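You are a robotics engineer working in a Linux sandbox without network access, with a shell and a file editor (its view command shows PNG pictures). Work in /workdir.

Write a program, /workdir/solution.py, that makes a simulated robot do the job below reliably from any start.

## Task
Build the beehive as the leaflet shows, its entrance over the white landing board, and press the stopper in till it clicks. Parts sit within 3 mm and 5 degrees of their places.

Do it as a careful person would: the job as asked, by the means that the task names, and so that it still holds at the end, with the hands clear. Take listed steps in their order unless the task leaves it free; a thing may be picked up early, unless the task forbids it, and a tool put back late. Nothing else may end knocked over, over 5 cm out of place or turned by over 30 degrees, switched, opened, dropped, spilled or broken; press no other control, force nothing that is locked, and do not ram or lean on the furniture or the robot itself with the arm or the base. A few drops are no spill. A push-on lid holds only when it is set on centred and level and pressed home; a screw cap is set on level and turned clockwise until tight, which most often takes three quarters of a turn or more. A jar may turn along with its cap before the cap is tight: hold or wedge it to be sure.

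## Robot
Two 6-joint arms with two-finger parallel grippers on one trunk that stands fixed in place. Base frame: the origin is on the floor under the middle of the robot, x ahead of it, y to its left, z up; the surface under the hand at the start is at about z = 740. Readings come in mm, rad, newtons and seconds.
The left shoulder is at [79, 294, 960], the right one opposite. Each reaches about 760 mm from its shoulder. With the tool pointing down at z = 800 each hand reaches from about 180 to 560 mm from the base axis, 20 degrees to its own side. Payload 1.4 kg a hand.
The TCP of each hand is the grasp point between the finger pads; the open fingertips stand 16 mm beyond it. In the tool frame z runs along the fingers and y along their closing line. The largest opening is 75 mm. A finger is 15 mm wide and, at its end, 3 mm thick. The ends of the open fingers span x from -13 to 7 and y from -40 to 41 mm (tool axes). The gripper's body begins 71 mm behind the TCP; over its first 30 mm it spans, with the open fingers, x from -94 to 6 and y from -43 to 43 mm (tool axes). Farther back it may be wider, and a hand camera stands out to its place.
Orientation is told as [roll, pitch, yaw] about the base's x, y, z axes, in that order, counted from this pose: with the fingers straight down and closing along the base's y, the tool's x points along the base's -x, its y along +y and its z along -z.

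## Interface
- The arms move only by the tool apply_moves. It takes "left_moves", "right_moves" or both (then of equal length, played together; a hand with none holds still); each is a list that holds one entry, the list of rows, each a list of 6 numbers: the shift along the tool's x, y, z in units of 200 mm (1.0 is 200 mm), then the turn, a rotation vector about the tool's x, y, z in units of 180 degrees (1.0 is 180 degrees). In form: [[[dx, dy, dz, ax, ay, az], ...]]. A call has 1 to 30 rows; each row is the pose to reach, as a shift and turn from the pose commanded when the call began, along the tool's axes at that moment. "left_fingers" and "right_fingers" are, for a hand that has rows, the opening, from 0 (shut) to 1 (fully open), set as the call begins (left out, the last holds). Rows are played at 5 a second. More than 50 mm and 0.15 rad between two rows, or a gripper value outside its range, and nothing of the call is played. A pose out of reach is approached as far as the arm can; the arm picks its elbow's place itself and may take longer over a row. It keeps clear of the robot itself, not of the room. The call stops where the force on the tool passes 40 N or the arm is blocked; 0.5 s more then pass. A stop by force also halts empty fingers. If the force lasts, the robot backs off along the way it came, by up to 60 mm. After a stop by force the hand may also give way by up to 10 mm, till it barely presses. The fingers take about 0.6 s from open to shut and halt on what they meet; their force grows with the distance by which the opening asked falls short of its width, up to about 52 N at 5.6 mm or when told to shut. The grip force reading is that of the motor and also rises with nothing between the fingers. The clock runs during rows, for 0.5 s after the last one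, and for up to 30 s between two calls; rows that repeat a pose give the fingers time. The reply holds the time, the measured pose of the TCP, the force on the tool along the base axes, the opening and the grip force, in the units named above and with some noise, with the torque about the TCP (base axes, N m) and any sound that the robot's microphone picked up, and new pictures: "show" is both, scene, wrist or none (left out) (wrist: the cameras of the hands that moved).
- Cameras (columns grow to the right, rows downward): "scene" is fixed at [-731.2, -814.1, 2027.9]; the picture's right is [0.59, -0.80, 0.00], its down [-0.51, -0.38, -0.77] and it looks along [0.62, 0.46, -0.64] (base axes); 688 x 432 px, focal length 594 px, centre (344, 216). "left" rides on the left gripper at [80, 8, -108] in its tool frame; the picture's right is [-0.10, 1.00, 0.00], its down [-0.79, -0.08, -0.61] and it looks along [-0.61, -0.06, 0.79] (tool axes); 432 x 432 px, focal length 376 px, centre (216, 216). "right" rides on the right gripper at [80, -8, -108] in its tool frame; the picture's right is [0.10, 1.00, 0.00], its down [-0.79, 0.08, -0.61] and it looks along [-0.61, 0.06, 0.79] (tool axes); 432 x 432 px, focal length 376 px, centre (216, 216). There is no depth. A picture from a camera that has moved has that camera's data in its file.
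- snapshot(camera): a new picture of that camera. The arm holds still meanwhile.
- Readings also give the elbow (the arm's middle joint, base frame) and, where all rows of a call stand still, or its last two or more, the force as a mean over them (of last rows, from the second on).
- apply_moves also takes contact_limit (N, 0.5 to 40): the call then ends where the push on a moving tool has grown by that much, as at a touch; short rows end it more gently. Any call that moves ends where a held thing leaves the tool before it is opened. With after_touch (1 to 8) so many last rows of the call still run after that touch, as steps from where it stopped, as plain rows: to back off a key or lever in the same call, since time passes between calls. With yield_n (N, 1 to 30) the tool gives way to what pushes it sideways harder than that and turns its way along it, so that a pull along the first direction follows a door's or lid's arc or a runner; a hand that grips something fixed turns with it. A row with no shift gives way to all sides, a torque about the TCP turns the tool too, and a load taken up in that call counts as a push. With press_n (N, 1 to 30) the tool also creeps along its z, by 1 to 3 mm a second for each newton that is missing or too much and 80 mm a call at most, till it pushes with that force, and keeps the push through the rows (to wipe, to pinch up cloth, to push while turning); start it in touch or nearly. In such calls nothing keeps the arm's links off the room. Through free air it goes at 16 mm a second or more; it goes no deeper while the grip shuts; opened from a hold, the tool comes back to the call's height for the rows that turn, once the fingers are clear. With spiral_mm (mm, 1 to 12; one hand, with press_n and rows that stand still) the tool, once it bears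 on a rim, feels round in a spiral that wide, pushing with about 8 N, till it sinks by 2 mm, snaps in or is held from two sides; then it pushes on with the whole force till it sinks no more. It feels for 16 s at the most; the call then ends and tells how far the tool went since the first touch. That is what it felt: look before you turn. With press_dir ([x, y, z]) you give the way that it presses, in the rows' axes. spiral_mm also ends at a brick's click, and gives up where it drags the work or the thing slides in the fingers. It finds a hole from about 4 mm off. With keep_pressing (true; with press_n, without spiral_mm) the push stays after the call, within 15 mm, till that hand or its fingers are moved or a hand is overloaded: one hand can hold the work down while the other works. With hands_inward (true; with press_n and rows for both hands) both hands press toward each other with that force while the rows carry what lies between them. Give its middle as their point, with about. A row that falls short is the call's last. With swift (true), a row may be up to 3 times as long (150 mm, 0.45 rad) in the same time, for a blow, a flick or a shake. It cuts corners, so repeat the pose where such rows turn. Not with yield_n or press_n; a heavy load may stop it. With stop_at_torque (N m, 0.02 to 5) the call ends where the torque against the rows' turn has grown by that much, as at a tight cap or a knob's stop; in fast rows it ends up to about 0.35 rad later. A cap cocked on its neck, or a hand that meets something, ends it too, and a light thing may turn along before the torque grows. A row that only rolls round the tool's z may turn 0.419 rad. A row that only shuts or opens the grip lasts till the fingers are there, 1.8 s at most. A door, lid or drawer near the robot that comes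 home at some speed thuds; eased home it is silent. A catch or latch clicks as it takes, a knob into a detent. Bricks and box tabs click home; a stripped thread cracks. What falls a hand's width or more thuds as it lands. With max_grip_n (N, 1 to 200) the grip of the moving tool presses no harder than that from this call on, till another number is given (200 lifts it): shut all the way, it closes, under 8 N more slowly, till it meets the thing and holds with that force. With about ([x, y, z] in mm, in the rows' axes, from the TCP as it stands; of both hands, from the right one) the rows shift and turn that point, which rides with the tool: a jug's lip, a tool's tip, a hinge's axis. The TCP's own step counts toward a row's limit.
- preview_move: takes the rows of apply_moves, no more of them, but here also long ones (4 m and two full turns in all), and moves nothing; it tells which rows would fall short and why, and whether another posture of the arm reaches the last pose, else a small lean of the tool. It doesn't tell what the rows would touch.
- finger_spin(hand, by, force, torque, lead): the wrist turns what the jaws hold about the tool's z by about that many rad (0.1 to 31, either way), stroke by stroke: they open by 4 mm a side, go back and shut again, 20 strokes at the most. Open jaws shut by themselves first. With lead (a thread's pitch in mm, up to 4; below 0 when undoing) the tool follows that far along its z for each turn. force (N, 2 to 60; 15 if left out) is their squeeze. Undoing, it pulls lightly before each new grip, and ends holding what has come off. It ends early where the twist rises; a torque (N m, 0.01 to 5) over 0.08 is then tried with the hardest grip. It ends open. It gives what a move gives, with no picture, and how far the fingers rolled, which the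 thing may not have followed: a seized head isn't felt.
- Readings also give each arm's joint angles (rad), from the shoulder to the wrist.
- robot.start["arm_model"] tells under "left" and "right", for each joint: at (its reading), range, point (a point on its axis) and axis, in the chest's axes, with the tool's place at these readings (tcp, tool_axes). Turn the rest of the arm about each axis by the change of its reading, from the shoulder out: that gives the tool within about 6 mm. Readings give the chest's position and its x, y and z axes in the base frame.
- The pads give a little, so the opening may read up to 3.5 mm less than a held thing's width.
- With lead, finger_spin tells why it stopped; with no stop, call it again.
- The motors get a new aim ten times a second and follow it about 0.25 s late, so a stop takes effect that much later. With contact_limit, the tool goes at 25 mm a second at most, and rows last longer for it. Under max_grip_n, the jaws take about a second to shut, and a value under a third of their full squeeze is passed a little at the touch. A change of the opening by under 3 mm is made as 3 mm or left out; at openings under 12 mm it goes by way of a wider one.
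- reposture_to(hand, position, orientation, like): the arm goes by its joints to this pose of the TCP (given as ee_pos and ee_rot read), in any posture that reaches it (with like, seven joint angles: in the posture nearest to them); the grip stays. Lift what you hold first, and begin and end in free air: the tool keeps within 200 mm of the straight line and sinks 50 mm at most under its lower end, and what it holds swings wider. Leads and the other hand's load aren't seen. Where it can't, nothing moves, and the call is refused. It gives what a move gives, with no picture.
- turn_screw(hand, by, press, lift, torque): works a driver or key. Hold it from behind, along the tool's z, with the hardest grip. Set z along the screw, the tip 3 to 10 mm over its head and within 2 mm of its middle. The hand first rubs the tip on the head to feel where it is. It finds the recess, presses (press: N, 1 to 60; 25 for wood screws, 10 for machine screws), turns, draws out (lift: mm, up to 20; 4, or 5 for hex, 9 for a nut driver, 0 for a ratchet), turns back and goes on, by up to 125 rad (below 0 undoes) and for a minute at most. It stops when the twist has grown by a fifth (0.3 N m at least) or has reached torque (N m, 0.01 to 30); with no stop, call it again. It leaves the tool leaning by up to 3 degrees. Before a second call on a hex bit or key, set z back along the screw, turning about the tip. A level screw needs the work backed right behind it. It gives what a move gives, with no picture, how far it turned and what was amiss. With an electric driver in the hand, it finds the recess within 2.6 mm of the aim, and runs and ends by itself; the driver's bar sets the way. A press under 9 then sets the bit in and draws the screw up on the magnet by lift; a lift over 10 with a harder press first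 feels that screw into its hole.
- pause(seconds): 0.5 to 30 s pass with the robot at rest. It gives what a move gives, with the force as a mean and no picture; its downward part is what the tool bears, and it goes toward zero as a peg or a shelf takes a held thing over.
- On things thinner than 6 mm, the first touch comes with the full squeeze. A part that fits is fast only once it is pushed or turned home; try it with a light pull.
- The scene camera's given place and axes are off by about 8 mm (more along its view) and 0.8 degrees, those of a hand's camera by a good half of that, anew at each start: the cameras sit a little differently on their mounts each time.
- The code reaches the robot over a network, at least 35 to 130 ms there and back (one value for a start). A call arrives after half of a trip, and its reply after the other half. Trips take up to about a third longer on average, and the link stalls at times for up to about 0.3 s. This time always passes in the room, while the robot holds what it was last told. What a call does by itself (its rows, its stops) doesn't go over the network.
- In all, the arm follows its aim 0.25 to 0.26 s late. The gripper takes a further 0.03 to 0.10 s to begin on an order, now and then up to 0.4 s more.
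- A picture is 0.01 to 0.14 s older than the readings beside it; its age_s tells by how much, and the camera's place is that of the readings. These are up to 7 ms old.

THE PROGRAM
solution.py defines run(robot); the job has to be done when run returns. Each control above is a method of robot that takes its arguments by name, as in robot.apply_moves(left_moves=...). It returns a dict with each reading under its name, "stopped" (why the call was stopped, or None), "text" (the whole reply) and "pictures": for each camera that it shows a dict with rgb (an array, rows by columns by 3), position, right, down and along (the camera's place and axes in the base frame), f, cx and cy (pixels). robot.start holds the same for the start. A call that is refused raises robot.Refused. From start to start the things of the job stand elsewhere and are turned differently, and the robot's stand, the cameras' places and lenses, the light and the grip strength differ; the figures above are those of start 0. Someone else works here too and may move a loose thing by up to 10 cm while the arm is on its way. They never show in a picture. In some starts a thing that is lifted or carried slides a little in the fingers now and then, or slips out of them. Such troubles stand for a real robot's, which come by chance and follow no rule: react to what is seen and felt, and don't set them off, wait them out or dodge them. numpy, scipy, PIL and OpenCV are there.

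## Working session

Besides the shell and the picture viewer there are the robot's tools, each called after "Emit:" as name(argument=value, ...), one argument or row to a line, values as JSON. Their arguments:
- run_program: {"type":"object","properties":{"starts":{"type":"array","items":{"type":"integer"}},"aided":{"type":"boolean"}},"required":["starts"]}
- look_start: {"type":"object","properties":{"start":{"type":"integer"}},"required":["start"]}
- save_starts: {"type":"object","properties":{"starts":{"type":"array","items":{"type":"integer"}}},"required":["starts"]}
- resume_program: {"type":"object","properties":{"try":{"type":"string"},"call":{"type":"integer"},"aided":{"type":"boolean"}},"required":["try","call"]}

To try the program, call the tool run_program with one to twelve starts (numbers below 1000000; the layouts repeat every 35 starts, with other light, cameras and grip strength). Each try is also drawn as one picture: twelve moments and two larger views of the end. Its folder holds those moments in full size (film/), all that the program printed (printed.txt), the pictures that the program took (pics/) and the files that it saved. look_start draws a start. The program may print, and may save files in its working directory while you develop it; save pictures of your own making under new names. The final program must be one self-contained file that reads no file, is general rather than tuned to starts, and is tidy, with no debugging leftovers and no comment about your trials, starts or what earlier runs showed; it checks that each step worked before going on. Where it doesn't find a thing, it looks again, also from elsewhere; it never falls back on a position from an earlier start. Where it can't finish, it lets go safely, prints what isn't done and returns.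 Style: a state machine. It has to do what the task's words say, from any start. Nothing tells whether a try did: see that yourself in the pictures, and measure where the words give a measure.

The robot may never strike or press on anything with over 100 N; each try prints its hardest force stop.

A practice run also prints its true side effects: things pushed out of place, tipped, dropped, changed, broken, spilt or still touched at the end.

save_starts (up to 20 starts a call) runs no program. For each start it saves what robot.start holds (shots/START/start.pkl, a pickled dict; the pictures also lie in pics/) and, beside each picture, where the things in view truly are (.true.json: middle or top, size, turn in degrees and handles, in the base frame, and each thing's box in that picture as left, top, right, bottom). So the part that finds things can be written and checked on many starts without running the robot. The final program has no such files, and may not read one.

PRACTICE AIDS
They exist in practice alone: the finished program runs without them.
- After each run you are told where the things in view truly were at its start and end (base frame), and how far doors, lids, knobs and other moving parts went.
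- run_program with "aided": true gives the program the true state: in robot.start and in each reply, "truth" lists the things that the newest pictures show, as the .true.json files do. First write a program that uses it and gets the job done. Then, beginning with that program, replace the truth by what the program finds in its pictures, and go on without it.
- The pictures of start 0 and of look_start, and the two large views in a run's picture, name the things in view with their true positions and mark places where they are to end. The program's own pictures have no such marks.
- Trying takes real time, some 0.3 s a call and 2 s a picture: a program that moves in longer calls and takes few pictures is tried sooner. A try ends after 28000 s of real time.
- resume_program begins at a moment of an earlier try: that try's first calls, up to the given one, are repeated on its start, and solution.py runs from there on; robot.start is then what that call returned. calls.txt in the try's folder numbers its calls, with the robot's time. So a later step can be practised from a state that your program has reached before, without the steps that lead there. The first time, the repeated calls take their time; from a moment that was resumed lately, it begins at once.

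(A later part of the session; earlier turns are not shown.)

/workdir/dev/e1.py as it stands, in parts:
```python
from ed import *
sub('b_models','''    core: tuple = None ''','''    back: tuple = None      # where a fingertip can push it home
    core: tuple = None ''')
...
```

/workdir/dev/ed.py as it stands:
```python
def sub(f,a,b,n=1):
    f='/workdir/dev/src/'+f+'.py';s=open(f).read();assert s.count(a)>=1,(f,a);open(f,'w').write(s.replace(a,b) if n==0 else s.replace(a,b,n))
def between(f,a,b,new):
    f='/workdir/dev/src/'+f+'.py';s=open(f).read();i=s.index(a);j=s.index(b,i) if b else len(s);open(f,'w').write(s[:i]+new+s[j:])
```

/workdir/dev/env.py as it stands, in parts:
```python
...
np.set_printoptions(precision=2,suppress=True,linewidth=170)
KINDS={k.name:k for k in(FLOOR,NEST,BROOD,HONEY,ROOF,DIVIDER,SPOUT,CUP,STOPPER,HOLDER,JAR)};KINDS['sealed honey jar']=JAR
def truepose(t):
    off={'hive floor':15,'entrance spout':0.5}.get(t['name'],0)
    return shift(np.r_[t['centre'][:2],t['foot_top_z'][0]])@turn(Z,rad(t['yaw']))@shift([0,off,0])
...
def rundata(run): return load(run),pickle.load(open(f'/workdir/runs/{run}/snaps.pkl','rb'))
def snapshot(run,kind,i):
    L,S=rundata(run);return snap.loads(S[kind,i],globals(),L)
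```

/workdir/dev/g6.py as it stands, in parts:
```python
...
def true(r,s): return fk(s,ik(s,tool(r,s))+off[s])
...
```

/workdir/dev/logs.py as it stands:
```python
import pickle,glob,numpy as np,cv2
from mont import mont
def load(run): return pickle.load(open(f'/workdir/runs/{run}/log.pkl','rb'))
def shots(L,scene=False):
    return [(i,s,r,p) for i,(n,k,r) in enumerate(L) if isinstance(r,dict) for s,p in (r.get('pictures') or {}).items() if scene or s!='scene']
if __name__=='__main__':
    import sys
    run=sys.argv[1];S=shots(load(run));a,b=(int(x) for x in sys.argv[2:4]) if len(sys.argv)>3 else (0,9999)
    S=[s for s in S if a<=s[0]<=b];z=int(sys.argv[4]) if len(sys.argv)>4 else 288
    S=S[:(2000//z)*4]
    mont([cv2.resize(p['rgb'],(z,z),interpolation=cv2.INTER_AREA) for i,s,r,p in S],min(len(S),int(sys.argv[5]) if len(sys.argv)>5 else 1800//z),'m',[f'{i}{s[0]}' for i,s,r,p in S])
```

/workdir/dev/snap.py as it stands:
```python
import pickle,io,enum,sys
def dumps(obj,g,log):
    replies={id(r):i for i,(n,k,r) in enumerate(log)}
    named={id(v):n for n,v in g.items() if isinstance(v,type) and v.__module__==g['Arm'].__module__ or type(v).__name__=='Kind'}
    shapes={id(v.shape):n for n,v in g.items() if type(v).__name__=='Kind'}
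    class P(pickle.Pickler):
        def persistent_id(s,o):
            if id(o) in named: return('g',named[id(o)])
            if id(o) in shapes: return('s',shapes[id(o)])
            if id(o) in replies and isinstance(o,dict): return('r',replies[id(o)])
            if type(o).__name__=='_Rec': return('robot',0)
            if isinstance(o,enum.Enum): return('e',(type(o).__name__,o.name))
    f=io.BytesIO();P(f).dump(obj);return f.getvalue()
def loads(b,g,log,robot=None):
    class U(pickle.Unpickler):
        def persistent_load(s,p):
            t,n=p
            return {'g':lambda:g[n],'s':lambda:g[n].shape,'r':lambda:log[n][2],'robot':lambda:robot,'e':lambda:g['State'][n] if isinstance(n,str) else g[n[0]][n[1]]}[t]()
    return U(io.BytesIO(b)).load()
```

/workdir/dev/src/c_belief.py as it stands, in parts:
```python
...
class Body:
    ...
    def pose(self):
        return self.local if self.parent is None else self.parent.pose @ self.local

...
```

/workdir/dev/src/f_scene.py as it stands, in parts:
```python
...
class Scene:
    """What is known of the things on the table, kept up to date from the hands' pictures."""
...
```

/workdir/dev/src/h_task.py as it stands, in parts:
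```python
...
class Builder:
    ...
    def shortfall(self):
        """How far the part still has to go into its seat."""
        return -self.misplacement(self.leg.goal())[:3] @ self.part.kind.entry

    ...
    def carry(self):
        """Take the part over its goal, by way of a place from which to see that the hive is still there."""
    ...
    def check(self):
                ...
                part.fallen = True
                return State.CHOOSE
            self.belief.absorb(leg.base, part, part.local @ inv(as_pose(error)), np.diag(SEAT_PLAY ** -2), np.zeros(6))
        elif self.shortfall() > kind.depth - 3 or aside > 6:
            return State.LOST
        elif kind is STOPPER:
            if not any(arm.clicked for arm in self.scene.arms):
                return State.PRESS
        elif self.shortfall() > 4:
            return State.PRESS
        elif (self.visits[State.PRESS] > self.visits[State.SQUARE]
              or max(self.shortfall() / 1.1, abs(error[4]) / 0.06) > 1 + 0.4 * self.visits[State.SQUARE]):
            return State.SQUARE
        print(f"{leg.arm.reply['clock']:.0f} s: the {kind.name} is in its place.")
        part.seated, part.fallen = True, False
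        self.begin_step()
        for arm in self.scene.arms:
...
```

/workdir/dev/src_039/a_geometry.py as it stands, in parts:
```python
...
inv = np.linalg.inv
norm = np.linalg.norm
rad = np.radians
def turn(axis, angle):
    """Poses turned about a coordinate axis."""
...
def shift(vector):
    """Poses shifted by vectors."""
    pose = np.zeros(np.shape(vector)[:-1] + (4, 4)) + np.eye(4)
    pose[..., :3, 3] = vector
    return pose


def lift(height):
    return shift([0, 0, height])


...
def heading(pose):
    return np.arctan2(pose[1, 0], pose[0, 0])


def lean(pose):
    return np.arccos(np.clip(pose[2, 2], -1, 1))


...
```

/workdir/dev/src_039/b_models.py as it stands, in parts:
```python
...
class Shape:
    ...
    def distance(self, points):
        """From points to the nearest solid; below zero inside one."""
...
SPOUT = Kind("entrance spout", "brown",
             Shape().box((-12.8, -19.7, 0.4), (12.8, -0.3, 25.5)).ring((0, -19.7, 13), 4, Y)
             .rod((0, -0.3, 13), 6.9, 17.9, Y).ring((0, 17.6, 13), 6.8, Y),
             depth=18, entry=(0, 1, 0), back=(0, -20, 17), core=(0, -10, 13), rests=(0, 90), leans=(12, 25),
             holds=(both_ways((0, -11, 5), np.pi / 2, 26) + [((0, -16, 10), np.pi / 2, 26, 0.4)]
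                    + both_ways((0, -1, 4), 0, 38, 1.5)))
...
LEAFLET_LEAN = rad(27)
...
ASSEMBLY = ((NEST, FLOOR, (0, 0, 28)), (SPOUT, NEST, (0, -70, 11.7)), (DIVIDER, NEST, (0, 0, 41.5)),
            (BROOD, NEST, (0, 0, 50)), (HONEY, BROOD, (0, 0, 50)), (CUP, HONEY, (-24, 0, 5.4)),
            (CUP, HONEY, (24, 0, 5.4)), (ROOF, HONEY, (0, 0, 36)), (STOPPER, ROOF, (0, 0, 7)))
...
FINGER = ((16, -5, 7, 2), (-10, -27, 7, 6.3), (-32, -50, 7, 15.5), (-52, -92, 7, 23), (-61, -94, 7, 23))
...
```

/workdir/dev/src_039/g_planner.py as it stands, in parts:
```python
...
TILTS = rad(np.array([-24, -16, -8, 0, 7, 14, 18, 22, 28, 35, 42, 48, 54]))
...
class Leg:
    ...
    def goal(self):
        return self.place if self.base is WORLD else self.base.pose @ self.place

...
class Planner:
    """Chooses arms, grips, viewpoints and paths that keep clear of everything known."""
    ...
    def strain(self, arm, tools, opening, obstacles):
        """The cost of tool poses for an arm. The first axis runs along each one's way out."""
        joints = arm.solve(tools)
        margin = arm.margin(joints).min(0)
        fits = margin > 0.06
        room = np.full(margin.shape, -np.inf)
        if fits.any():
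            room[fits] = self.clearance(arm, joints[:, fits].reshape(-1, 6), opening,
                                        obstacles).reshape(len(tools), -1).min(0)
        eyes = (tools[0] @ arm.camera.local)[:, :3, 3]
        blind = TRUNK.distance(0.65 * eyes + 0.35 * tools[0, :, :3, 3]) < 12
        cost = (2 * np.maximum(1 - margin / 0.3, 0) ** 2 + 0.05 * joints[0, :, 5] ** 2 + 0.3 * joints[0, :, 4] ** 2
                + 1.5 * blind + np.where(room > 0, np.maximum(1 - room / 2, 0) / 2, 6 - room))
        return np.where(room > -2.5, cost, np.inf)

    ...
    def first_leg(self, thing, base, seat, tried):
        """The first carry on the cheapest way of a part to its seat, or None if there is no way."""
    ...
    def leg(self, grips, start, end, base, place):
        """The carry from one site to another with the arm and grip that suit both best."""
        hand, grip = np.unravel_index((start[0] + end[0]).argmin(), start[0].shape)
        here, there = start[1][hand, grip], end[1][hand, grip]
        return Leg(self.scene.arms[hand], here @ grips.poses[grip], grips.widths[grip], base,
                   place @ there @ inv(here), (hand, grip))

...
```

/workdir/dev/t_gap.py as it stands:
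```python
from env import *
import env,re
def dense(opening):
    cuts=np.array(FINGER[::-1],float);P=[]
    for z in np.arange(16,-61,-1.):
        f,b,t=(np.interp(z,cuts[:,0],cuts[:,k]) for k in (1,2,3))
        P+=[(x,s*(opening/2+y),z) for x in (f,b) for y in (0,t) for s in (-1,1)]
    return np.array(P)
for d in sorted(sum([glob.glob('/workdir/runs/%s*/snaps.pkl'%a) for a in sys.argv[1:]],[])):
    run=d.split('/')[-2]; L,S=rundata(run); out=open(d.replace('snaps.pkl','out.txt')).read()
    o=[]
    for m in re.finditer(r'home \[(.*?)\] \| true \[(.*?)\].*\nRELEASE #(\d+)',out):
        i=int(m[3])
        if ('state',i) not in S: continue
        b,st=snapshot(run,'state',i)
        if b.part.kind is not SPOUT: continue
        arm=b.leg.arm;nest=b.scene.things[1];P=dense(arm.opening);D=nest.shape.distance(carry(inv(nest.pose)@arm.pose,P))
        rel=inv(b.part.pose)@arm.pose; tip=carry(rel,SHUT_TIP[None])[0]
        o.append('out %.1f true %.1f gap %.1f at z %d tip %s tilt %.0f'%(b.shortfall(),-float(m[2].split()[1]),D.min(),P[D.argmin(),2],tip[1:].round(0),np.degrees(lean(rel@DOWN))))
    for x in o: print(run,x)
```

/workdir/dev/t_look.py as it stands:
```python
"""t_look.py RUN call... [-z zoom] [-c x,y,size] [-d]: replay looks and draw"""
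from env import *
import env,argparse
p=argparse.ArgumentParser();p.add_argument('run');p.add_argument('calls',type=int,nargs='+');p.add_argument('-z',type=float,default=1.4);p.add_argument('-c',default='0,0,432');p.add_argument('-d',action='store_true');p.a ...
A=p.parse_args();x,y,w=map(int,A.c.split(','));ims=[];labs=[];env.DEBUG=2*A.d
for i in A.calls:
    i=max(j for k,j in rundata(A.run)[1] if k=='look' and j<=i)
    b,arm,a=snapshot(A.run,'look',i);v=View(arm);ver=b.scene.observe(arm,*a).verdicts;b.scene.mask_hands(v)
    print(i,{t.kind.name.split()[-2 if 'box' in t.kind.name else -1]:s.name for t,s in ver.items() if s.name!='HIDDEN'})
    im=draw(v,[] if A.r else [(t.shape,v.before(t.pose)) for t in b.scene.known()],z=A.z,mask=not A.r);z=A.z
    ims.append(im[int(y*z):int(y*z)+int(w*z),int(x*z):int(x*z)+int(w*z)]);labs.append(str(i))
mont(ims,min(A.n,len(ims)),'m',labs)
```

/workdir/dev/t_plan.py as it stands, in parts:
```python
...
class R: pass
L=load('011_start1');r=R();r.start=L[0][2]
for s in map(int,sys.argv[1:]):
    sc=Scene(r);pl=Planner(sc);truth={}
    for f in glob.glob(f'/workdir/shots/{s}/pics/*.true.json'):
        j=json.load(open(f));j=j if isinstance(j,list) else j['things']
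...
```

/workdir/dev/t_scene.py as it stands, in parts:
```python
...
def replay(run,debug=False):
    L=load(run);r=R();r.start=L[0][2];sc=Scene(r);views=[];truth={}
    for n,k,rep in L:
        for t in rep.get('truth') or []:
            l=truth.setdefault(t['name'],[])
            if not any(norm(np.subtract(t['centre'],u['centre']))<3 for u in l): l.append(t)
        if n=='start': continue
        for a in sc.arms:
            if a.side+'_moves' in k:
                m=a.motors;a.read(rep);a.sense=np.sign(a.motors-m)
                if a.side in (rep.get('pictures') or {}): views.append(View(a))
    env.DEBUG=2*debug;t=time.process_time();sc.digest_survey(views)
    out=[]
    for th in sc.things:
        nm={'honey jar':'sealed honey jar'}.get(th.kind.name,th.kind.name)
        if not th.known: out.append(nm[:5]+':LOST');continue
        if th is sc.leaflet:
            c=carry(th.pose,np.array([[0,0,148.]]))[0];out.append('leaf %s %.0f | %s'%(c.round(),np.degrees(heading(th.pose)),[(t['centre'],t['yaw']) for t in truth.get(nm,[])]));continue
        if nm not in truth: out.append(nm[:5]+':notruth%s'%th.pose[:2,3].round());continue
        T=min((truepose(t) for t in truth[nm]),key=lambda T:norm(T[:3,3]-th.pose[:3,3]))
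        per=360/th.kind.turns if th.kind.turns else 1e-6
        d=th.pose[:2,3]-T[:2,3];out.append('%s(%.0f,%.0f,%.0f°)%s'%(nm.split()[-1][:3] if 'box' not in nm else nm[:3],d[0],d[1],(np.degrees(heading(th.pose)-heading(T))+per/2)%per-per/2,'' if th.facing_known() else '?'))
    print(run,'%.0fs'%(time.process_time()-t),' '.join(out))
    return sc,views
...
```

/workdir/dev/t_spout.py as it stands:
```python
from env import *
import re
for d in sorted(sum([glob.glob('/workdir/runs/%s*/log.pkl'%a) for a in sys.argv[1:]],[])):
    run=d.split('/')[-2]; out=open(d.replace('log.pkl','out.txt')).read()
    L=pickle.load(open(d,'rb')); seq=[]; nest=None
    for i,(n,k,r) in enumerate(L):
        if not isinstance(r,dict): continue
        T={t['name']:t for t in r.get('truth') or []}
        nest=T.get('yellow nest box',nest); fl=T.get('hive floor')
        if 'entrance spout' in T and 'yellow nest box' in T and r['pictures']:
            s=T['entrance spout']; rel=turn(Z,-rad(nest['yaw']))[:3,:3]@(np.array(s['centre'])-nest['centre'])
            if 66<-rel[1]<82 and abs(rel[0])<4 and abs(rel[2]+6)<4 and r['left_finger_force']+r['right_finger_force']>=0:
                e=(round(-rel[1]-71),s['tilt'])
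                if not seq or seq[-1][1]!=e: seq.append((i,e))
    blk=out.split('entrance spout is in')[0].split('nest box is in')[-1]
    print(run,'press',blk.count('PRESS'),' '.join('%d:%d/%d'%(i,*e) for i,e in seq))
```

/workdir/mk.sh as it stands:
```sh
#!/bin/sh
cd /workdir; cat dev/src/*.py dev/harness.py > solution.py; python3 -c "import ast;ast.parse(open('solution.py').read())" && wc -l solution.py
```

```bash
cd /workdir/dev; cat > t_sp_plan.py <<'E'
from env import *
import env,io,contextlib
env.DEBUG=1
def dense(opening):
    cuts=np.array(FINGER[::-1],float);P=[]
    for z in np.arange(16,-61,-1.):
        f,b,t=(np.interp(z,cuts[:,0],cuts[:,k]) for k in (1,2,3))
        P+=[(x,s*(opening/2+y),z) for x in (f,b) for y in (0,t) for s in (-1,1)]
    return np.array(P)
class R: pass
L=load('011_start1');r=R();r.start=L[0][2]
res=[]
for s in range(35):
    sc=Scene(r);pl=Planner(sc);truth={}
    for f in glob.glob(f'/workdir/shots/{s}/pics/*.true.json'):
        j=json.load(open(f));j=j if isinstance(j,list) else j['things']
        for t in j:
            l=truth.setdefault(t['name'],[])
            if not any(norm(np.subtract(t['centre'],u['centre']))<3 for u in l): l.append(t)
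    for th in sc.things:
        l=truth.get({'honey jar':'sealed honey jar'}.get(th.kind.name,th.kind.name))
        if not l: continue
        t=l.pop();th.known=True
        if th is sc.leaflet: th.local=shift(np.r_[t['centre'][:2],740])@turn(Z,rad(t['yaw']))@shift([0,-88,0])@turn(X,-LEAFLET_LEAN)
        else: th.local=shift(np.r_[t['centre'][:2],740])@turn(Z,rad(t['yaw']))@shift([0,{'hive floor':15}.get(t['name'],0),0])
    nest=sc.things[1];nest.local=sc.floor.pose@lift(28);p=[t for t in sc.things if t.kind is SPOUT][0]
    if not p.known: res.append('%d:?'%s);continue
    for n in range(4):
        f=io.StringIO()
        with contextlib.redirect_stdout(f): leg=pl.first_leg(p,nest,shift(ASSEMBLY[1][2]),[])
        if leg is None or leg.base: break
        p.local=leg.goal()
    if leg is None: res.append('%d:TOW'%s);continue
    gap=nest.shape.distance(carry(inv(nest.pose)@leg.goal()@leg.grip,dense(26))).min()
    res.append('%d:%s%s h%d t%.0f c%.0f g%.1f'%(s,'>'*n,leg.arm.side[0],leg.choice[1]//len(TILTS),np.degrees(TILTS[leg.choice[1]%len(TILTS)]),float(f.getvalue().split()[2]),gap))
print(' | '.join(res))
E
python3 t_sp_plan.py; python3 - <<'E'
from ed import *
sub('b_models','((0, -16, 10), np.pi / 2, 26, 0.4)','((0, -19, 10), np.pi / 2, 26, 0.4)')
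sub('g_planner','np.maximum(1 - room / 2, 0) / 2','np.maximum(3.5 - room, 0) / 4')
E
echo; python3 t_sp_plan.py
```

```text
0:>l h1 t0 c3 g3.2 | 1:>r h2 t22 c5 g1.7 | 2:r h2 t22 c6 g1.7 | 3:r h2 t28 c5 g3.9 | 4:>r h2 t18 c15 g0.0 | 5:r h2 t28 c5 g3.9 | 6:>l h2 t28 c5 g3.9 | 7:r h2 t18 c15 g0.0 | 8:>l h1 t-8 c4 g2.1 | 9:l h0 t42 c6 g2.8 | 10:r h2 t22 c6 g1.7 | 11:>l h2 t18 c15 g0.0 | 12:l h2 t22 c5 g1.7 | 13:r h2 t22 c5 g1.7 | 14:r h2 t28 c6 g3.9 | 15:r h2 t22 c5 g1.7 | 16:>l h2 t18 c15 g0.0 | 17:>r h1 t-8 c4 g2.1 | 18:>l h2 t28 c5 g3.9 | 19:l h1 t0 c4 g3.2 | 20:>l h1 t-8 c4 g2.1 | 21:r h2 t22 c5 g1.7 | 22:>l h2 t22 c5 g1.7 | 23:r h2 t18 c15 g0.0 | 24:>l h1 t0 c4 g3.2 | 25:>l h2 t18 c15 g0.0 | 26:>l h1 t0 c4 g3.2 | 27:>l h2 t28 c5 g3.9 | 28:>l h2 t28 c5 g3.9 | 29:>r h2 t28 c5 g3.9 | 30:>l h2 t28 c5 g3.9 | 31:>l h2 t28 c5 g3.9 | 32:>l h1 t-8 c4 g2.1 | 33:r h2 t18 c15 g0.0 | 34:>l h1 t0 c3 g3.2

0:>l h1 t0 c4 g3.2 | 1:>l h2 t18 c5 g2.7 | 2:r h2 t22 c5 g4.5 | 3:>r h2 t22 c4 g4.5 | 4:>r h2 t18 c5 g2.7 | 5:r h2 t22 c5 g4.5 | 6:>l h2 t22 c4 g4.5 | 7:r h2 t18 c5 g2.7 | 8:>l h2 t22 c5 g4.5 | 9:l h2 t42 c7 g10.8 | 10:r h2 t18 c6 g2.7 | 11:>l h2 t18 c5 g2.7 | 12:l h2 t22 c5 g4.5 | 13:r h2 t22 c5 g4.5 | 14:r h2 t28 c6 g6.9 | 15:r h2 t22 c5 g4.5 | 16:>l h2 t18 c5 g2.7 | 17:>r h1 t-8 c4 g2.1 | 18:>l h2 t22 c4 g4.5 | 19:l h1 t0 c4 g3.2 | 20:>l h1 t-8 c4 g2.1 | 21:r h2 t22 c5 g4.5 | 22:>l h2 t18 c5 g2.7 | 23:r h2 t18 c5 g2.7 | 24:>l h1 t0 c4 g3.2 | 25:>l h2 t18 c5 g2.7 | 26:>l h1 t0 c4 g3.2 | 27:>l h2 t22 c4 g4.5 | 28:>l h2 t22 c5 g4.5 | 29:>r h2 t22 c5 g4.5 | 30:>l h2 t22 c4 g4.5 | 31:>l h2 t22 c4 g4.5 | 32:>l h2 t22 c5 g4.5 | 33:r h2 t18 c5 g2.7 | 34:>l h1 t0 c4 g3.2
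```

```bash
cd /workdir/dev; python3 - <<'E'
from ed import *
sub('b_models','((0, -19, 10), np.pi / 2, 26, 0.4)','((0, -20, 10), np.pi / 2, 26, 0.4)')
sub('h_task','elif self.shortfall() > 4:','elif self.shortfall() > 2:')
E
python3 t_sp_plan.py; : > inject.txt; cd ..; ./mk.sh
```

```text
0:>l h1 t0 c4 g3.2 | 1:>l h2 t18 c4 g3.7 | 2:r h2 t18 c5 g3.7 | 3:>r h2 t22 c4 g5.4 | 4:>r h2 t18 c5 g3.7 | 5:r h2 t22 c4 g5.4 | 6:>l h2 t22 c4 g5.4 | 7:r h2 t18 c4 g3.7 | 8:>l h2 t22 c4 g5.4 | 9:l h0 t42 c7 g2.8 | 10:r h2 t18 c5 g3.7 | 11:>l h2 t18 c4 g3.7 | 12:l h2 t22 c5 g5.4 | 13:r h2 t22 c4 g5.4 | 14:r h2 t28 c6 g7.8 | 15:r h2 t22 c5 g5.4 | 16:>l h2 t18 c4 g3.7 | 17:>l h2 t18 c4 g3.7 | 18:>l h2 t22 c4 g5.4 | 19:l h1 t0 c4 g3.2 | 20:>l h2 t22 c4 g5.4 | 21:r h2 t22 c5 g5.4 | 22:>l h2 t18 c4 g3.7 | 23:r h2 t18 c5 g3.7 | 24:>l h1 t0 c4 g3.2 | 25:>l h2 t18 c4 g3.7 | 26:>l h1 t0 c4 g3.2 | 27:>l h2 t22 c4 g5.4 | 28:>l h2 t22 c4 g5.4 | 29:>r h2 t22 c4 g5.4 | 30:>l h2 t22 c4 g5.4 | 31:>l h2 t22 c4 g5.4 | 32:>l h2 t22 c4 g5.4 | 33:r h2 t18 c4 g3.7 | 34:>l h1 t0 c4 g3.2
2371 solution.py
```

Emit:
run_program(
  starts=[7,16,60,24,4,9,17,33],
  aided=true,
)

```text
start 7: the program ran to its end; ended at 505 s after 208 calls; force stops 0; side effects: none; picture: runs/041_start7/film.png
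truly, at the start (base frame, mm): hive floor middle [359.0, 60.0, 759.0], turned -80.0 degrees; yellow nest box middle [231.0, 260.0, 770.0], turned -86.0 degrees; entrance spout middle [307.0, -179.0, 753.0], turned -6.0 degrees; brood divider middle [225.0, -306.0, 752.0], turned 164.0 degrees; green brood box middle [442.0, 288.0, 770.0], turned -104.0 degrees; blue honey box middle [443.0, 513.0, 763.0], turned 7.0 degrees; feeder cup middle [326.0, -99.0, 753.0], turned 82.0 degrees; feeder cup middle [521.0, -402.0, 753.0], turned -29.0 degrees; red hive roof middle [474.0, -135.0, 758.0], turned -92.0 degrees; vent stopper middle [321.0, -401.0, 753.0], turned 93.0 degrees; stopper holder middle [370.0, -345.0, 748.0], turned -90.0 degrees; leaflet middle [682.0, 139.0, 873.0], turned -85.0 degrees
truly, at the end (base frame, mm): hive floor middle [360.0, 60.0, 759.0], turned -80.0 degrees; yellow nest box middle [375.0, 63.0, 798.0], turned -80.0 degrees; entrance spout middle [304.0, 50.0, 791.0], turned -80.0 degrees; green brood box middle [375.0, 63.0, 848.0], turned -80.0 degrees; red hive roof middle [374.0, 62.0, 922.0], turned -81.0 degrees; vent stopper middle [374.0, 62.0, 924.0], turned 174.0 degrees; stopper holder middle [370.0, -345.0, 748.0], turned -90.0 degrees
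FINISH #206 t=501 
real 853 cpu 46 sim 505.4 calls 209 pics 105

start 16: the program ran to its end; ended at 535 s after 216 calls; force stops 0; side effects: none; picture: runs/041_start16/film.png
truly, at the start (base frame, mm): hive floor middle [340.0, 120.0, 759.0], turned -90.0 degrees; yellow nest box middle [242.0, 315.0, 770.0], turned -73.0 degrees; entrance spout middle [293.0, -2.0, 753.0], turned -168.0 degrees; brood divider middle [243.0, -217.0, 752.0], turned -23.0 degrees; green brood box middle [487.0, 345.0, 770.0], turned 15.0 degrees; blue honey box middle [390.0, 578.0, 763.0], turned -24.0 degrees; feeder cup middle [203.0, -88.0, 753.0], turned 12.0 degrees; feeder cup middle [487.0, -237.0, 753.0], turned -138.0 degrees; red hive roof middle [491.0, -73.0, 758.0], turned -94.0 degrees; vent stopper middle [662.0, -171.0, 753.0], turned -3.0 degrees; stopper holder middle [370.0, -295.0, 748.0], turned -90.0 degrees; leaflet middle [698.0, 108.0, 873.0], turned -88.0 degrees
truly, at the end (base frame, mm): hive floor middle [340.0, 120.0, 759.0], turned -90.0 degrees; yellow nest box middle [355.0, 120.0, 798.0], turned -90.0 degrees; entrance spout middle [284.0, 120.0, 791.0], turned -90.0 degrees; green brood box middle [355.0, 120.0, 848.0], turned -90.0 degrees; blue honey box middle [354.0, 120.0, 891.0], turned -90.0 degrees; red hive roof middle [355.0, 119.0, 922.0], turned -90.0 degrees; vent stopper middle [662.0, -171.0, 753.0], turned -3.0 degrees; stopper holder middle [370.0, -295.0, 748.0], turned -90.0 degrees
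Not done: the vent stopper is not in its place.
real 827 cpu 77 sim 534.8 calls 217 pics 116

start 60: the program ran to its end; ended at 603 s after 253 calls; force stops 0; side effects: none; picture: runs/041_start60/film.png
truly, at the start (base frame, mm): hive floor middle [377.0, 63.0, 759.0], turned -90.0 degrees; yellow nest box middle [297.0, 280.0, 770.0], turned -77.0 degrees; entrance spout middle [684.0, -237.0, 753.0], turned 152.0 degrees; brood divider middle [314.0, -266.0, 752.0], turned 73.0 degrees; green brood box middle [474.0, 336.0, 770.0], turned -93.0 degrees; blue honey box middle [468.0, 558.0, 763.0], turned 39.0 degrees; feeder cup middle [546.0, -15.0, 753.0], turned -121.0 degrees; feeder cup middle [578.0, -326.0, 753.0], turned 20.0 degrees; red hive roof middle [495.0, -189.0, 758.0], turned -93.0 degrees; vent stopper middle [484.0, -368.0, 753.0], turned -158.0 degrees; stopper holder middle [420.0, -345.0, 748.0], turned -90.0 degrees; leaflet middle [718.0, 97.0, 873.0], turned -88.0 degrees
truly, at the end (base frame, mm): hive floor middle [377.0, 63.0, 759.0], turned -90.0 degrees; yellow nest box middle [392.0, 63.0, 798.0], turned -90.0 degrees; entrance spout middle [320.0, 62.0, 791.0], turned -90.0 degrees; green brood box middle [391.0, 63.0, 848.0], turned -90.0 degrees; blue honey box middle [391.0, 63.0, 891.0], turned -89.0 degrees; red hive roof middle [391.0, 62.0, 922.0], turned -89.0 degrees; vent stopper middle [391.0, 62.0, 924.0], turned -107.0 degrees; stopper holder middle [420.0, -345.0, 748.0], turned -90.0 degrees
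FINISH #251 t=599 
real 917 cpu 58 sim 603.2 calls 254 pics 123

start 24: the program ran to its end; ended at 620 s after 262 calls; force stops 0; side effects: none; picture: runs/041_start24/film.png
truly, at the start (base frame, mm): hive floor middle [501.0, 82.0, 759.0], turned -180.0 degrees; yellow nest box middle [440.0, 270.0, 770.0], turned -90.0 degrees; entrance spout middle [302.0, -170.0, 753.0], turned 69.0 degrees; brood divider middle [465.0, -216.0, 752.0], turned 174.0 degrees; green brood box middle [616.0, 277.0, 770.0], turned 89.0 degrees; blue honey box middle [447.0, 456.0, 763.0], turned -113.0 degrees; feeder cup middle [495.0, -106.0, 753.0], turned -172.0 degrees; feeder cup middle [656.0, 62.0, 753.0], turned -73.0 degrees; red hive roof middle [623.0, -138.0, 758.0], turned -81.0 degrees; vent stopper middle [367.0, -319.0, 753.0], turned -32.0 degrees; stopper holder middle [520.0, -345.0, 748.0], turned -90.0 degrees
truly, at the end (base frame, mm): hive floor middle [501.0, 82.0, 759.0], turned -180.0 degrees; yellow nest box middle [501.0, 67.0, 798.0], turned -180.0 degrees; entrance spout middle [500.0, 139.0, 791.0], turned -180.0 degrees; green brood box middle [500.0, 67.0, 848.0], turned 0.0 degrees; red hive roof middle [500.0, 67.0, 922.0], turned 0.0 degrees; vent stopper middle [500.0, 67.0, 924.0], turned 6.0 degrees; stopper holder middle [520.0, -345.0, 748.0], turned -90.0 degrees
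FINISH #260 t=614 
real 963 cpu 63 sim 619.5 calls 263 pics 134

start 4: the program ran to its end; ended at 534 s after 221 calls; force stops 0; side effects: none; picture: runs/041_start4/film.png
truly, at the start (base frame, mm): hive floor middle [336.0, 106.0, 759.0], turned -89.0 degrees; yellow nest box middle [250.0, 312.0, 770.0], turned 8.0 degrees; entrance spout middle [304.0, -436.0, 753.0], turned 103.0 degrees; brood divider middle [253.0, -133.0, 752.0], turned -160.0 degrees; green brood box middle [454.0, 319.0, 770.0], turned 153.0 degrees; blue honey box middle [343.0, 541.0, 763.0], turned 93.0 degrees; feeder cup middle [453.0, -316.0, 753.0], turned 115.0 degrees; feeder cup middle [559.0, -358.0, 753.0], turned -151.0 degrees; red hive roof middle [452.0, -76.0, 758.0], turned -91.0 degrees; vent stopper middle [410.0, -217.0, 753.0], turned -38.0 degrees; stopper holder middle [370.0, -295.0, 748.0], turned -90.0 degrees; leaflet middle [683.0, 148.0, 873.0], turned -96.0 degrees
truly, at the end (base frame, mm): hive floor middle [336.0, 106.0, 759.0], turned -89.0 degrees; yellow nest box middle [351.0, 107.0, 798.0], turned -89.0 degrees; entrance spout middle [280.0, 106.0, 791.0], turned -89.0 degrees; green brood box middle [351.0, 106.0, 848.0], turned 91.0 degrees; blue honey box middle [350.0, 106.0, 891.0], turned -89.0 degrees; red hive roof middle [350.0, 106.0, 922.0], turned -89.0 degrees; vent stopper middle [350.0, 106.0, 924.0], turned 4.0 degrees; stopper holder middle [370.0, -295.0, 748.0], turned -90.0 degrees
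FINISH #219 t=530 
real 805 cpu 54 sim 533.6 calls 222 pics 106

start 9: the program ran to its end; ended at 529 s after 217 calls; force stops 0; side effects: none; picture: runs/041_start9/film.png
truly, at the start (base frame, mm): hive floor middle [432.0, 128.0, 759.0], turned -87.0 degrees; yellow nest box middle [362.0, 342.0, 770.0], turned 94.0 degrees; entrance spout middle [256.0, -285.0, 753.0], turned 157.0 degrees; brood divider middle [331.0, -32.0, 752.0], turned 92.0 degrees; green brood box middle [579.0, 333.0, 770.0], turned -98.0 degrees; blue honey box middle [462.0, 544.0, 763.0], turned -72.0 degrees; feeder cup middle [560.0, -292.0, 753.0], turned -3.0 degrees; feeder cup middle [490.0, -392.0, 753.0], turned 97.0 degrees; red hive roof middle [548.0, -114.0, 758.0], turned -93.0 degrees; vent stopper middle [410.0, -138.0, 753.0], turned 166.0 degrees; stopper holder middle [470.0, -295.0, 748.0], turned -90.0 degrees
truly, at the end (base frame, mm): hive floor middle [432.0, 128.0, 759.0], turned -87.0 degrees; yellow nest box middle [447.0, 129.0, 798.0], turned -87.0 degrees; entrance spout middle [376.0, 125.0, 791.0], turned -87.0 degrees; green brood box middle [447.0, 128.0, 848.0], turned -87.0 degrees; blue honey box middle [447.0, 128.0, 891.0], turned -87.0 degrees; red hive roof middle [446.0, 129.0, 922.0], turned -87.0 degrees; vent stopper middle [446.0, 129.0, 924.0], turned -175.0 degrees; stopper holder middle [470.0, -295.0, 748.0], turned -90.0 degrees
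FINISH #215 t=524 
real 907 cpu 61 sim 528.9 calls 218 pics 115

start 17: the program ran to its end; ended at 506 s after 214 calls; force stops 0; side effects: none; picture: runs/041_start17/film.png
truly, at the start (base frame, mm): hive floor middle [384.0, 122.0, 759.0], turned -98.0 degrees; yellow nest box middle [229.0, 426.0, 770.0], turned 12.0 degrees; entrance spout middle [592.0, -230.0, 753.0], turned 136.0 degrees; brood divider middle [212.0, -126.0, 752.0], turned -128.0 degrees; green brood box middle [452.0, 323.0, 770.0], turned -97.0 degrees; blue honey box middle [464.0, 548.0, 763.0], turned -101.0 degrees; feeder cup middle [338.0, -415.0, 753.0], turned 54.0 degrees; feeder cup middle [252.0, -336.0, 753.0], turned -50.0 degrees; red hive roof middle [456.0, -80.0, 758.0], turned -87.0 degrees; vent stopper middle [317.0, -167.0, 753.0], turned -20.0 degrees; stopper holder middle [370.0, -295.0, 748.0], turned -90.0 degrees; leaflet middle [677.0, 92.0, 873.0], turned -84.0 degrees
truly, at the end (base frame, mm): hive floor middle [384.0, 122.0, 759.0], turned -98.0 degrees; yellow nest box middle [399.0, 120.0, 798.0], turned -98.0 degrees; entrance spout middle [329.0, 130.0, 791.0], turned -98.0 degrees; green brood box middle [399.0, 120.0, 848.0], turned -98.0 degrees; blue honey box middle [399.0, 120.0, 891.0], turned 82.0 degrees; red hive roof middle [399.0, 120.0, 922.0], turned -98.0 degrees; vent stopper middle [399.0, 120.0, 924.0], turned 15.0 degrees; stopper holder middle [370.0, -295.0, 748.0], turned -90.0 degrees
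FINISH #212 t=502 
real 822 cpu 53 sim 506.4 calls 215 pics 109

start 33: the program ran to its end; ended at 478 s after 200 calls; force stops 0; side effects: none; picture: runs/041_start33/film.png
truly, at the start (base frame, mm): hive floor middle [367.0, 71.0, 759.0], turned -93.0 degrees; yellow nest box middle [244.0, 272.0, 770.0], turned -102.0 degrees; entrance spout middle [333.0, -487.0, 753.0], turned -145.0 degrees; brood divider middle [242.0, -95.0, 752.0], turned 173.0 degrees; green brood box middle [463.0, 265.0, 770.0], turned -85.0 degrees; blue honey box middle [408.0, 500.0, 763.0], turned 13.0 degrees; feeder cup middle [472.0, -285.0, 753.0], turned 67.0 degrees; feeder cup middle [194.0, -185.0, 753.0], turned -87.0 degrees; red hive roof middle [450.0, -147.0, 758.0], turned -12.0 degrees; vent stopper middle [282.0, -266.0, 753.0], turned -51.0 degrees; stopper holder middle [370.0, -345.0, 748.0], turned -90.0 degrees
truly, at the end (base frame, mm): hive floor middle [368.0, 71.0, 759.0], turned -93.0 degrees; yellow nest box middle [383.0, 70.0, 798.0], turned -93.0 degrees; entrance spout middle [312.0, 74.0, 791.0], turned -94.0 degrees; green brood box middle [383.0, 70.0, 848.0], turned -93.0 degrees; blue honey box middle [383.0, 70.0, 891.0], turned -93.0 degrees; red hive roof middle [382.0, 69.0, 922.0], turned -93.0 degrees; vent stopper middle [382.0, 69.0, 924.0], turned -58.0 degrees; stopper holder middle [370.0, -345.0, 748.0], turned -90.0 degrees
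FINISH #198 t=474 
real 710 cpu 48 sim 477.9 calls 201 pics 99
```

```bash
cd /workdir/dev; python3 t_spout.py 041; python3 t_gap.py 041; for d in ../runs/041_*; do echo "== $d $(grep -c 'is in its place' $d/out.txt) $(grep -oE "^(PARK|FIND|LOST|SQUARE|TOW|PRESS|EXAMINE)" $d/out.txt | sort | uniq -c | tr -s ' \n' ' ')"; grep -E "NOTE|ELSEWHERE|Not done|Error" $d/out.txt | cut -c1-150 | head -8; done
```

```text
041_start16 press 0 64:-1/1 67:0/3 93:1/3 98:0/3
041_start17 press 0 65:0/1 68:0/3 125:0/4
041_start24 press 0 98:-1/1 101:0/3 116:1/3
041_start33 press 0 54:0/1 57:0/3
041_start4 press 0 68:0/1 71:1/3 114:0/3
041_start60 press 0 66:-1/1 69:0/3 104:1/3
041_start7 press 0 53:0/1 58:0/3 71:1/3
041_start9 press 0 49:-1/1 50:0/1 54:1/3 120:0/3
041_start16 out 0.2 true -1.0 gap 2.2 at z -7 tip [-20.  11.] tilt 16
041_start17 out -1.0 true -0.4 gap 2.7 at z -6 tip [-20.  10.] tilt 18
041_start24 out 0.7 true -1.0 gap 7.4 at z -4 tip [-18.  13.] tilt 26
041_start33 out 0.5 true 0.1 gap 3.1 at z -6 tip [-19.  10.] tilt 19
041_start4 out 0.7 true 0.0 gap 4.2 at z -6 tip [-19.  11.] tilt 20
041_start60 out 0.6 true -1.0 gap 4.1 at z -6 tip [-19.  11.] tilt 20
041_start7 out 2.2 true 0.2 gap 4.6 at z -5 tip [-17.  12.] tilt 23
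041_start9 out 4.8 true 0.1 gap 11.8 at z 16 tip [-12.  13.] tilt 43
== ../runs/041_start16 8  2 EXAMINE 7 FIND 4 TOW 
   ELSEWHERE call 118 blue honey box [425.0, 575.0, 763.0] -25.0 0 was [[390.0, 578.0, 763.0]]
   ELSEWHERE call 119 blue honey box [475.0, 568.0, 763.0] -23.0 0 was [[425.0, 575.0, 763.0]]
Not done: the vent stopper is not in its place.
== ../runs/041_start17 9  1 EXAMINE 1 PRESS 
   NOTE call 209 heard: snap
== ../runs/041_start24 9  2 EXAMINE 1 FIND 1 PARK 1 PRESS 
   NOTE call 257 heard: snap
== ../runs/041_start33 9  3 EXAMINE 1 FIND 1 PRESS 
   NOTE call 195 heard: snap
== ../runs/041_start4 9  1 EXAMINE 1 PRESS 
   NOTE call 216 heard: snap
== ../runs/041_start60 9  1 EXAMINE 1 PARK 1 PRESS 
   NOTE call 248 heard: snap
== ../runs/041_start7 9  2 EXAMINE 1 PRESS 
   NOTE call 203 heard: snap
== ../runs/041_start9 9  1 EXAMINE 1 FIND 2 PARK 1 PRESS 
   NOTE call 212 heard: snap
```

```bash
cd /workdir/dev; grep -n "roof is in" ../runs/041_start16/out.txt; sed -n '/roof is in/,$p' ../runs/041_start16/out.txt | cut -c1-170; grep -B8 -A6 "ELSEWHERE call 118" ../runs/041_start16/out.txt | cut -c1-150; sed -n 1,12p ../runs/041_start16/out.txt | cut -c1-150; for r in $(ls -d ../runs/0[1-3]*_start{16,51,86} 2>/dev/null); do echo $r $(sed -n '/roof is in/,$p' $r/out.txt 2>/dev/null | grep -E "plan cost|puller" | cut -c1-60| tr '\n' ';'); done
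```

```text
238:477 s: the red hive roof is in its place.
477 s: the red hive roof is in its place.
CHOOSE #189 t=477 
FIND #189 t=477 
CHOOSE #205 t=504 
FIND #205 t=504 
CHOOSE #209 t=512 
TOW #209 t=512 
FIND #209 t=512 
CHOOSE #212 t=523 
TOW #212 t=523 
FIND #212 t=523 
CHOOSE #213 t=526 
TOW #213 t=526 
FIND #213 t=526 
CHOOSE #214 t=529 
TOW #214 t=529 
FIND #214 t=529 
Not done: the vent stopper is not in its place.
real 827 cpu 77 sim 534.8 calls 217 pics 116
  home [ 0.7 -0.2 -0.9 -0.1 -0.5 -0.1] | true [0. 0. 0.] yaw 0 tilt 0
RELEASE #114 t=296 
CHECK #117 t=302 
  check ['S'] [ 0.8  0.  -1.1  0.2 -0.5 -0.1] | true [0. 0. 0.] yaw 0 tilt 0
302 s: the green brood box is in its place.
CHOOSE #117 t=302 
  plan cost 3.3 left tilt 0 hold 1 to seat
APPROACH #117 t=302 blue honey box
   ELSEWHERE call 118 blue honey box [425.0, 575.0, 763.0] -25.0 0 was [[390.0, 578.0, 763.0]]
  seen AMISS [ 0. -0.  0. -0.  0.  0.]
   ELSEWHERE call 119 blue honey box [475.0, 568.0, 763.0] -23.0 0 was [[425.0, 575.0, 763.0]]
  seen GONE [ 0. -0.  0. -0.  0.  0.]
CHOOSE #120 t=310 
FIND #120 t=310 
CHOOSE #121 t=313 
SURVEY #0 t=0 
CHOOSE #16 t=26 
CLEAR #16 t=26 
CHOOSE #16 t=26 
CLEAR #16 t=26 
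CHOOSE #16 t=26 
CLEAR #16 t=26 
CHOOSE #16 t=26 
CLEAR #16 t=26 
CHOOSE #16 t=26 
EXAMINE #16 t=26 
CHOOSE #17 t=58 
../runs/017_start16
../runs/032_start16
../runs/039_start16
```

```bash
cd /workdir/dev; cat > t_tmp2.py <<'E'
from env import *
run='041_start16'
for i in (16,189,205,209,212,213,214):
    b,st=snapshot(run,'state',i); s=b.scene.things[-1]
    print(i,st,s.known,s.fallen,s.pose[:3,3],np.degrees(lean(s.pose)))
L,S=rundata(run)
print([i for i in range(len(L)) if isinstance(L[i][2],dict) and L[i][2]['pictures'] and any(t['name']=='vent stopper' for t in L[i][2].get('truth') or [])])
print([(t.kind.name,t.known,t.pose[:3,3].round()) for t in b.scene.things if not t.seated])
E
python3 t_tmp2.py; python3 t_look.py 041_start16 209 212 213 214 -z 1.2 -n 4
```

```text
16 State.CHOOSE False False [0. 0. 0.] 0.0
189 State.CHECK False False [0. 0. 0.] 0.0
205 State.CHOOSE False True [0. 0. 0.] 0.0
209 State.CHOOSE True True [ 664.34 -172.17  740.  ] 0.00028965961774247805
212 State.CHOOSE True True [ 667.31 -157.3   745.94] 60.001634764703425
213 State.CHOOSE True True [ 662.91 -173.6   740.  ] 0.0004646325293310954
214 State.CHOOSE True True [ 719.15 -120.53  745.93] 59.99930788736157
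[0, 3, 4, 5, 6, 7, 8, 11, 12, 13, 14, 15, 16, 17, 18, 19, 21, 23, 26, 27, 30, 32, 35, 36, 38, 40, 42, 45, 49, 50, 52, 54, 56, 57, 59, 62, 64, 67, 68, 70, 72, 74, 75, 78, 81, 84, 87, 90, 93, 96, 98, 101, 102, 104, 106, 108, 109, 112, 114, 117, 118, 120, 121, 122, 124, 126, 128, 130, 133, 135, 138, 141, 143, 145, 147, 148, 150, 152, 155, 158, 160, 162, 164, 166, 168, 170, 173, 174, 176, 178, 180, 181, 184, 186, 189, 192, 193, 194, 195, 196, 197, 200, 201, 202, 203, 204, 205, 208, 209, 210, 211, 212, 213, 214]
[('leaflet', True, array([609.,  33., 740.])), ('honey jar', True, array([ 728., -384.,  740.])), ('honey jar', True, array([ 713., -474.,  740.])), ('stopper holder', True, array([ 372., -296.,  740.])), ('vent stopper', True, array([ 719., -121.,  746.]))]
209 {'holder': 'SEEN', 'jar': 'SEEN', 'stopper': 'SEEN'}
212 {'stopper': 'SEEN'}
213 {'stopper': 'SEEN'}
214 {'stopper': 'SEEN'}
```

View /workdir/pics/m.png

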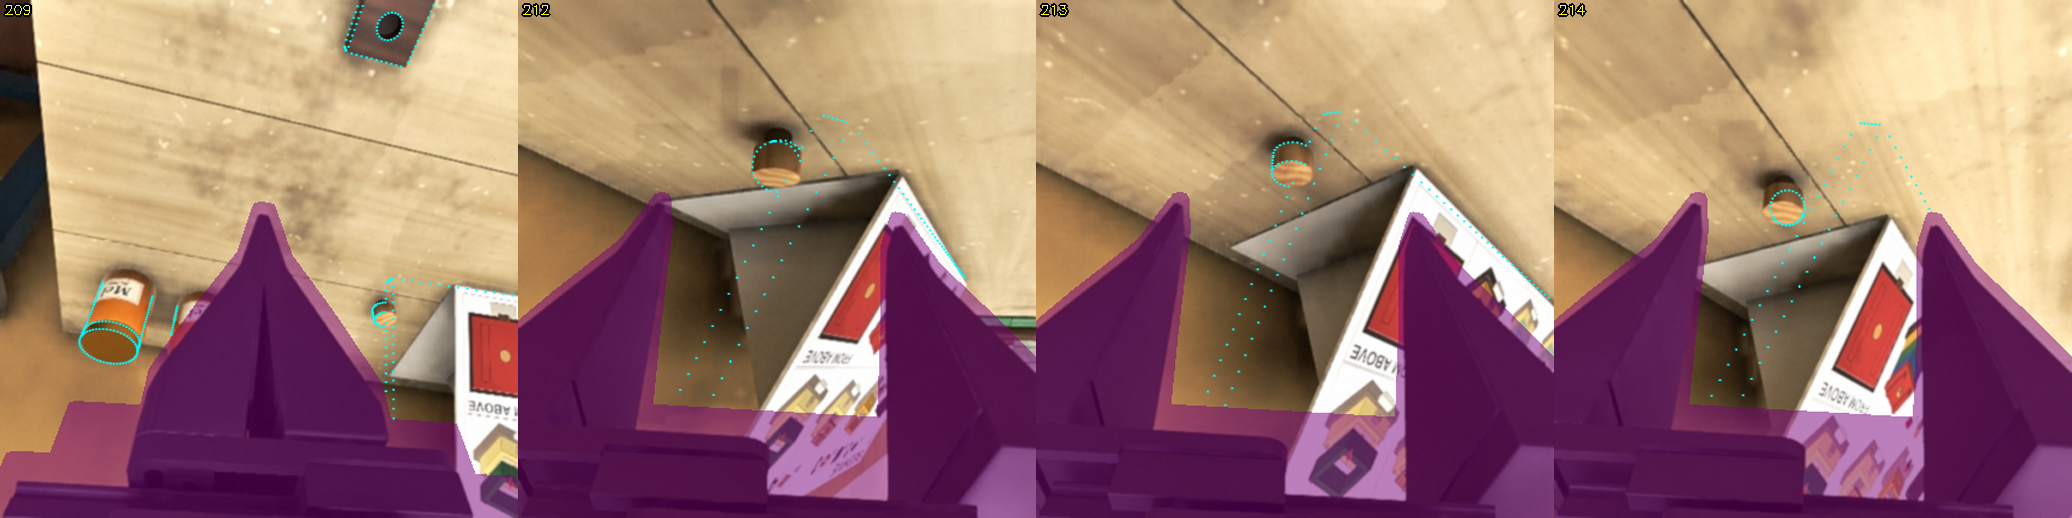

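```bash
cd /workdir/dev; cat > t_leaf.py <<'E'
from env import *
import env
TL={}
for s in range(35):
    for f in glob.glob(f'/workdir/shots/{s}/pics/*.true.json'):
        j=json.load(open(f));j=j if isinstance(j,list) else j['things']
        for t in j:
            if t['name']=='leaflet': TL[s]=t
class R: pass
rows=[]
for d in sorted(sum([glob.glob('/workdir/runs/%s*/snaps.pkl'%a) for a in sys.argv[1:] if a[0]!='-'],[])):
    run=d.split('/')[-2]; lay=int(run.split('start')[1])%35; L,S=rundata(run)
    t=TL.get(lay)
    for n,k,r in L:
        if isinstance(r,dict):
            t=next((u for u in r.get('truth') or [] if u['name']=='leaflet'),t)
    ks=sorted(i for k,i in S if k=='state' and i>5)
    if t is None or not ks or ks[0]>25: continue
    try: b,st=snapshot(run,'state',ks[0])
    except Exception as e: continue
    true=shift(np.r_[t['centre'][:2],740])@turn(Z,rad(t['yaw']))@shift([0,-88,0])
    e=inv(true)@b.scene.leaflet.pose
    rows.append('%s:%s'%(run.replace('_start','/'),'%.0f,%.0f,%.0f'%(e[0,3],e[1,3],np.degrees(heading(e))) if b.scene.leaflet.known else 'none'))
print('  '.join(rows)); print(TL[16])
E
python3 t_leaf.py 032 035 036 037 038 039 040 041
```

```text
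032/10:3,-4,0  032/16:46,-3,1  032/19:2,-5,1  032/26:49,-2,1  032/56:2,-2,1  032/61:39,-2,1  032/7:-4,-6,1  032/8:-1,-1,-0  035/44:41,-3,-1  035/45:0,-3,0  035/46:3,-8,1  035/47:4,-2,-0  035/48:5,-4,1  035/49:25,-2,-0  035/50:6,-2,-0  035/52:3,-0,0  036/44:41,-4,0  036/48:5,-4,1  036/49:23,-2,-0  036/50:6,-3,-0  036/52:5,1,1  036/53:-1,-3,1  036/55:-4,-2,0  036/57:-2,-1,1  037/58:-5,-3,1  037/59:-3,-2,-0  037/60:3,-2,0  037/62:12,-3,0  037/63:-5,-1,1  037/64:21,-2,1  037/65:2,-0,-0  037/66:20,0,-0  038/19:4,-4,1  038/59:-1,-1,-0  038/60:2,-2,0  038/7:-3,-5,1  039/11:-3,-5,0  039/16:22,-3,0  039/19:3,-4,1  039/2:-0,-2,1  039/28:-5,-4,1  039/31:23,1,-1  039/60:1,-2,0  039/7:-4,-5,-0  040/13:1,-2,1  040/16:20,-3,0  040/2:-1,-2,1  040/28:-3,-4,1  040/31:25,0,-0  040/4:-1,-4,-0  040/60:1,-2,0  040/7:-3,-7,1  041/16:72,-3,1  041/17:2,-5,1  041/24:none  041/33:59,-2,1  041/4:-3,-5,-0  041/60:2,-2,0  041/7:-4,-5,-0  041/9:42,-3,0
{'name': 'leaflet', 'centre': [698.0, 108.0, 873.0], 'size': [420.0, 193.0, 265.0], 'yaw': -88.0, 'tilt': 0, 'foot_top_z': [740.0, 1005.0], 'box': [127, 267, 334, 413]}
```

```bash
cd /workdir/dev; cat t_scene.py | head -40; grep -n "def in_work_area" -A5 src/a_geometry.py; grep -n "def carry" -A5 src/a_geometry.py
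```

```text
from env import *
import env,time
class R: pass
def replay(run,debug=False):
    L=load(run);r=R();r.start=L[0][2];sc=Scene(r);views=[];truth={}
    for n,k,rep in L:
        for t in rep.get('truth') or []:
            l=truth.setdefault(t['name'],[])
            if not any(norm(np.subtract(t['centre'],u['centre']))<3 for u in l): l.append(t)
        if n=='start': continue
        for a in sc.arms:
            if a.side+'_moves' in k:
                m=a.motors;a.read(rep);a.sense=np.sign(a.motors-m)
                if a.side in (rep.get('pictures') or {}): views.append(View(a))
    env.DEBUG=2*debug;t=time.process_time();sc.digest_survey(views)
    out=[]
    for th in sc.things:
        nm={'honey jar':'sealed honey jar'}.get(th.kind.name,th.kind.name)
        if not th.known: out.append(nm[:5]+':LOST');continue
        if th is sc.leaflet:
            c=carry(th.pose,np.array([[0,0,148.]]))[0];out.append('leaf %s %.0f | %s'%(c.round(),np.degrees(heading(th.pose)),[(t['centre'],t['yaw']) for t in truth.get(nm,[])]));continue
        if nm not in truth: out.append(nm[:5]+':notruth%s'%th.pose[:2,3].round());continue
        T=min((truepose(t) for t in truth[nm]),key=lambda T:norm(T[:3,3]-th.pose[:3,3]))
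        per=360/th.kind.turns if th.kind.turns else 1e-6
        d=th.pose[:2,3]-T[:2,3];out.append('%s(%.0f,%.0f,%.0f°)%s'%(nm.split()[-1][:3] if 'box' not in nm else nm[:3],d[0],d[1],(np.degrees(heading(th.pose)-heading(T))+per/2)%per-per/2,'' if th.facing_known() else '?'))
    print(run,'%.0fs'%(time.process_time()-t),' '.join(out))
    return sc,views
if __name__=='__main__':
    for run in sys.argv[1:] or ['011_start%d'%s for s in(1,6,12,13,18,19,28,33)]:
        sc,views=replay(run,len(sys.argv)==2)
    if len(sys.argv)==2:
        ims=[]
        for v in views:
            v.recall();ims.append(draw(v,[(t.shape,v.before(t.pose)) for t in sc.known()],z=1))
        mont([cv2.resize(i,(333,333),interpolation=cv2.INTER_AREA) for i in ims],6,'m')
85:def in_work_area(points):
86-    return np.all((points[..., :2] > WORK_AREA[0]) & (points[..., :2] < WORK_AREA[1]), axis=-1)
87-
88-
89-def cuboid(low, high):
90-    return np.array(list(itertools.product(*zip(low, high))), float)
62:def carry(pose, points):
63-    """Points moved by poses."""
64-    return points @ np.swapaxes(pose[..., :3, :3], -1, -2) + pose[..., None, :3, 3]
65-
66-
67-def adjoint(pose):
```

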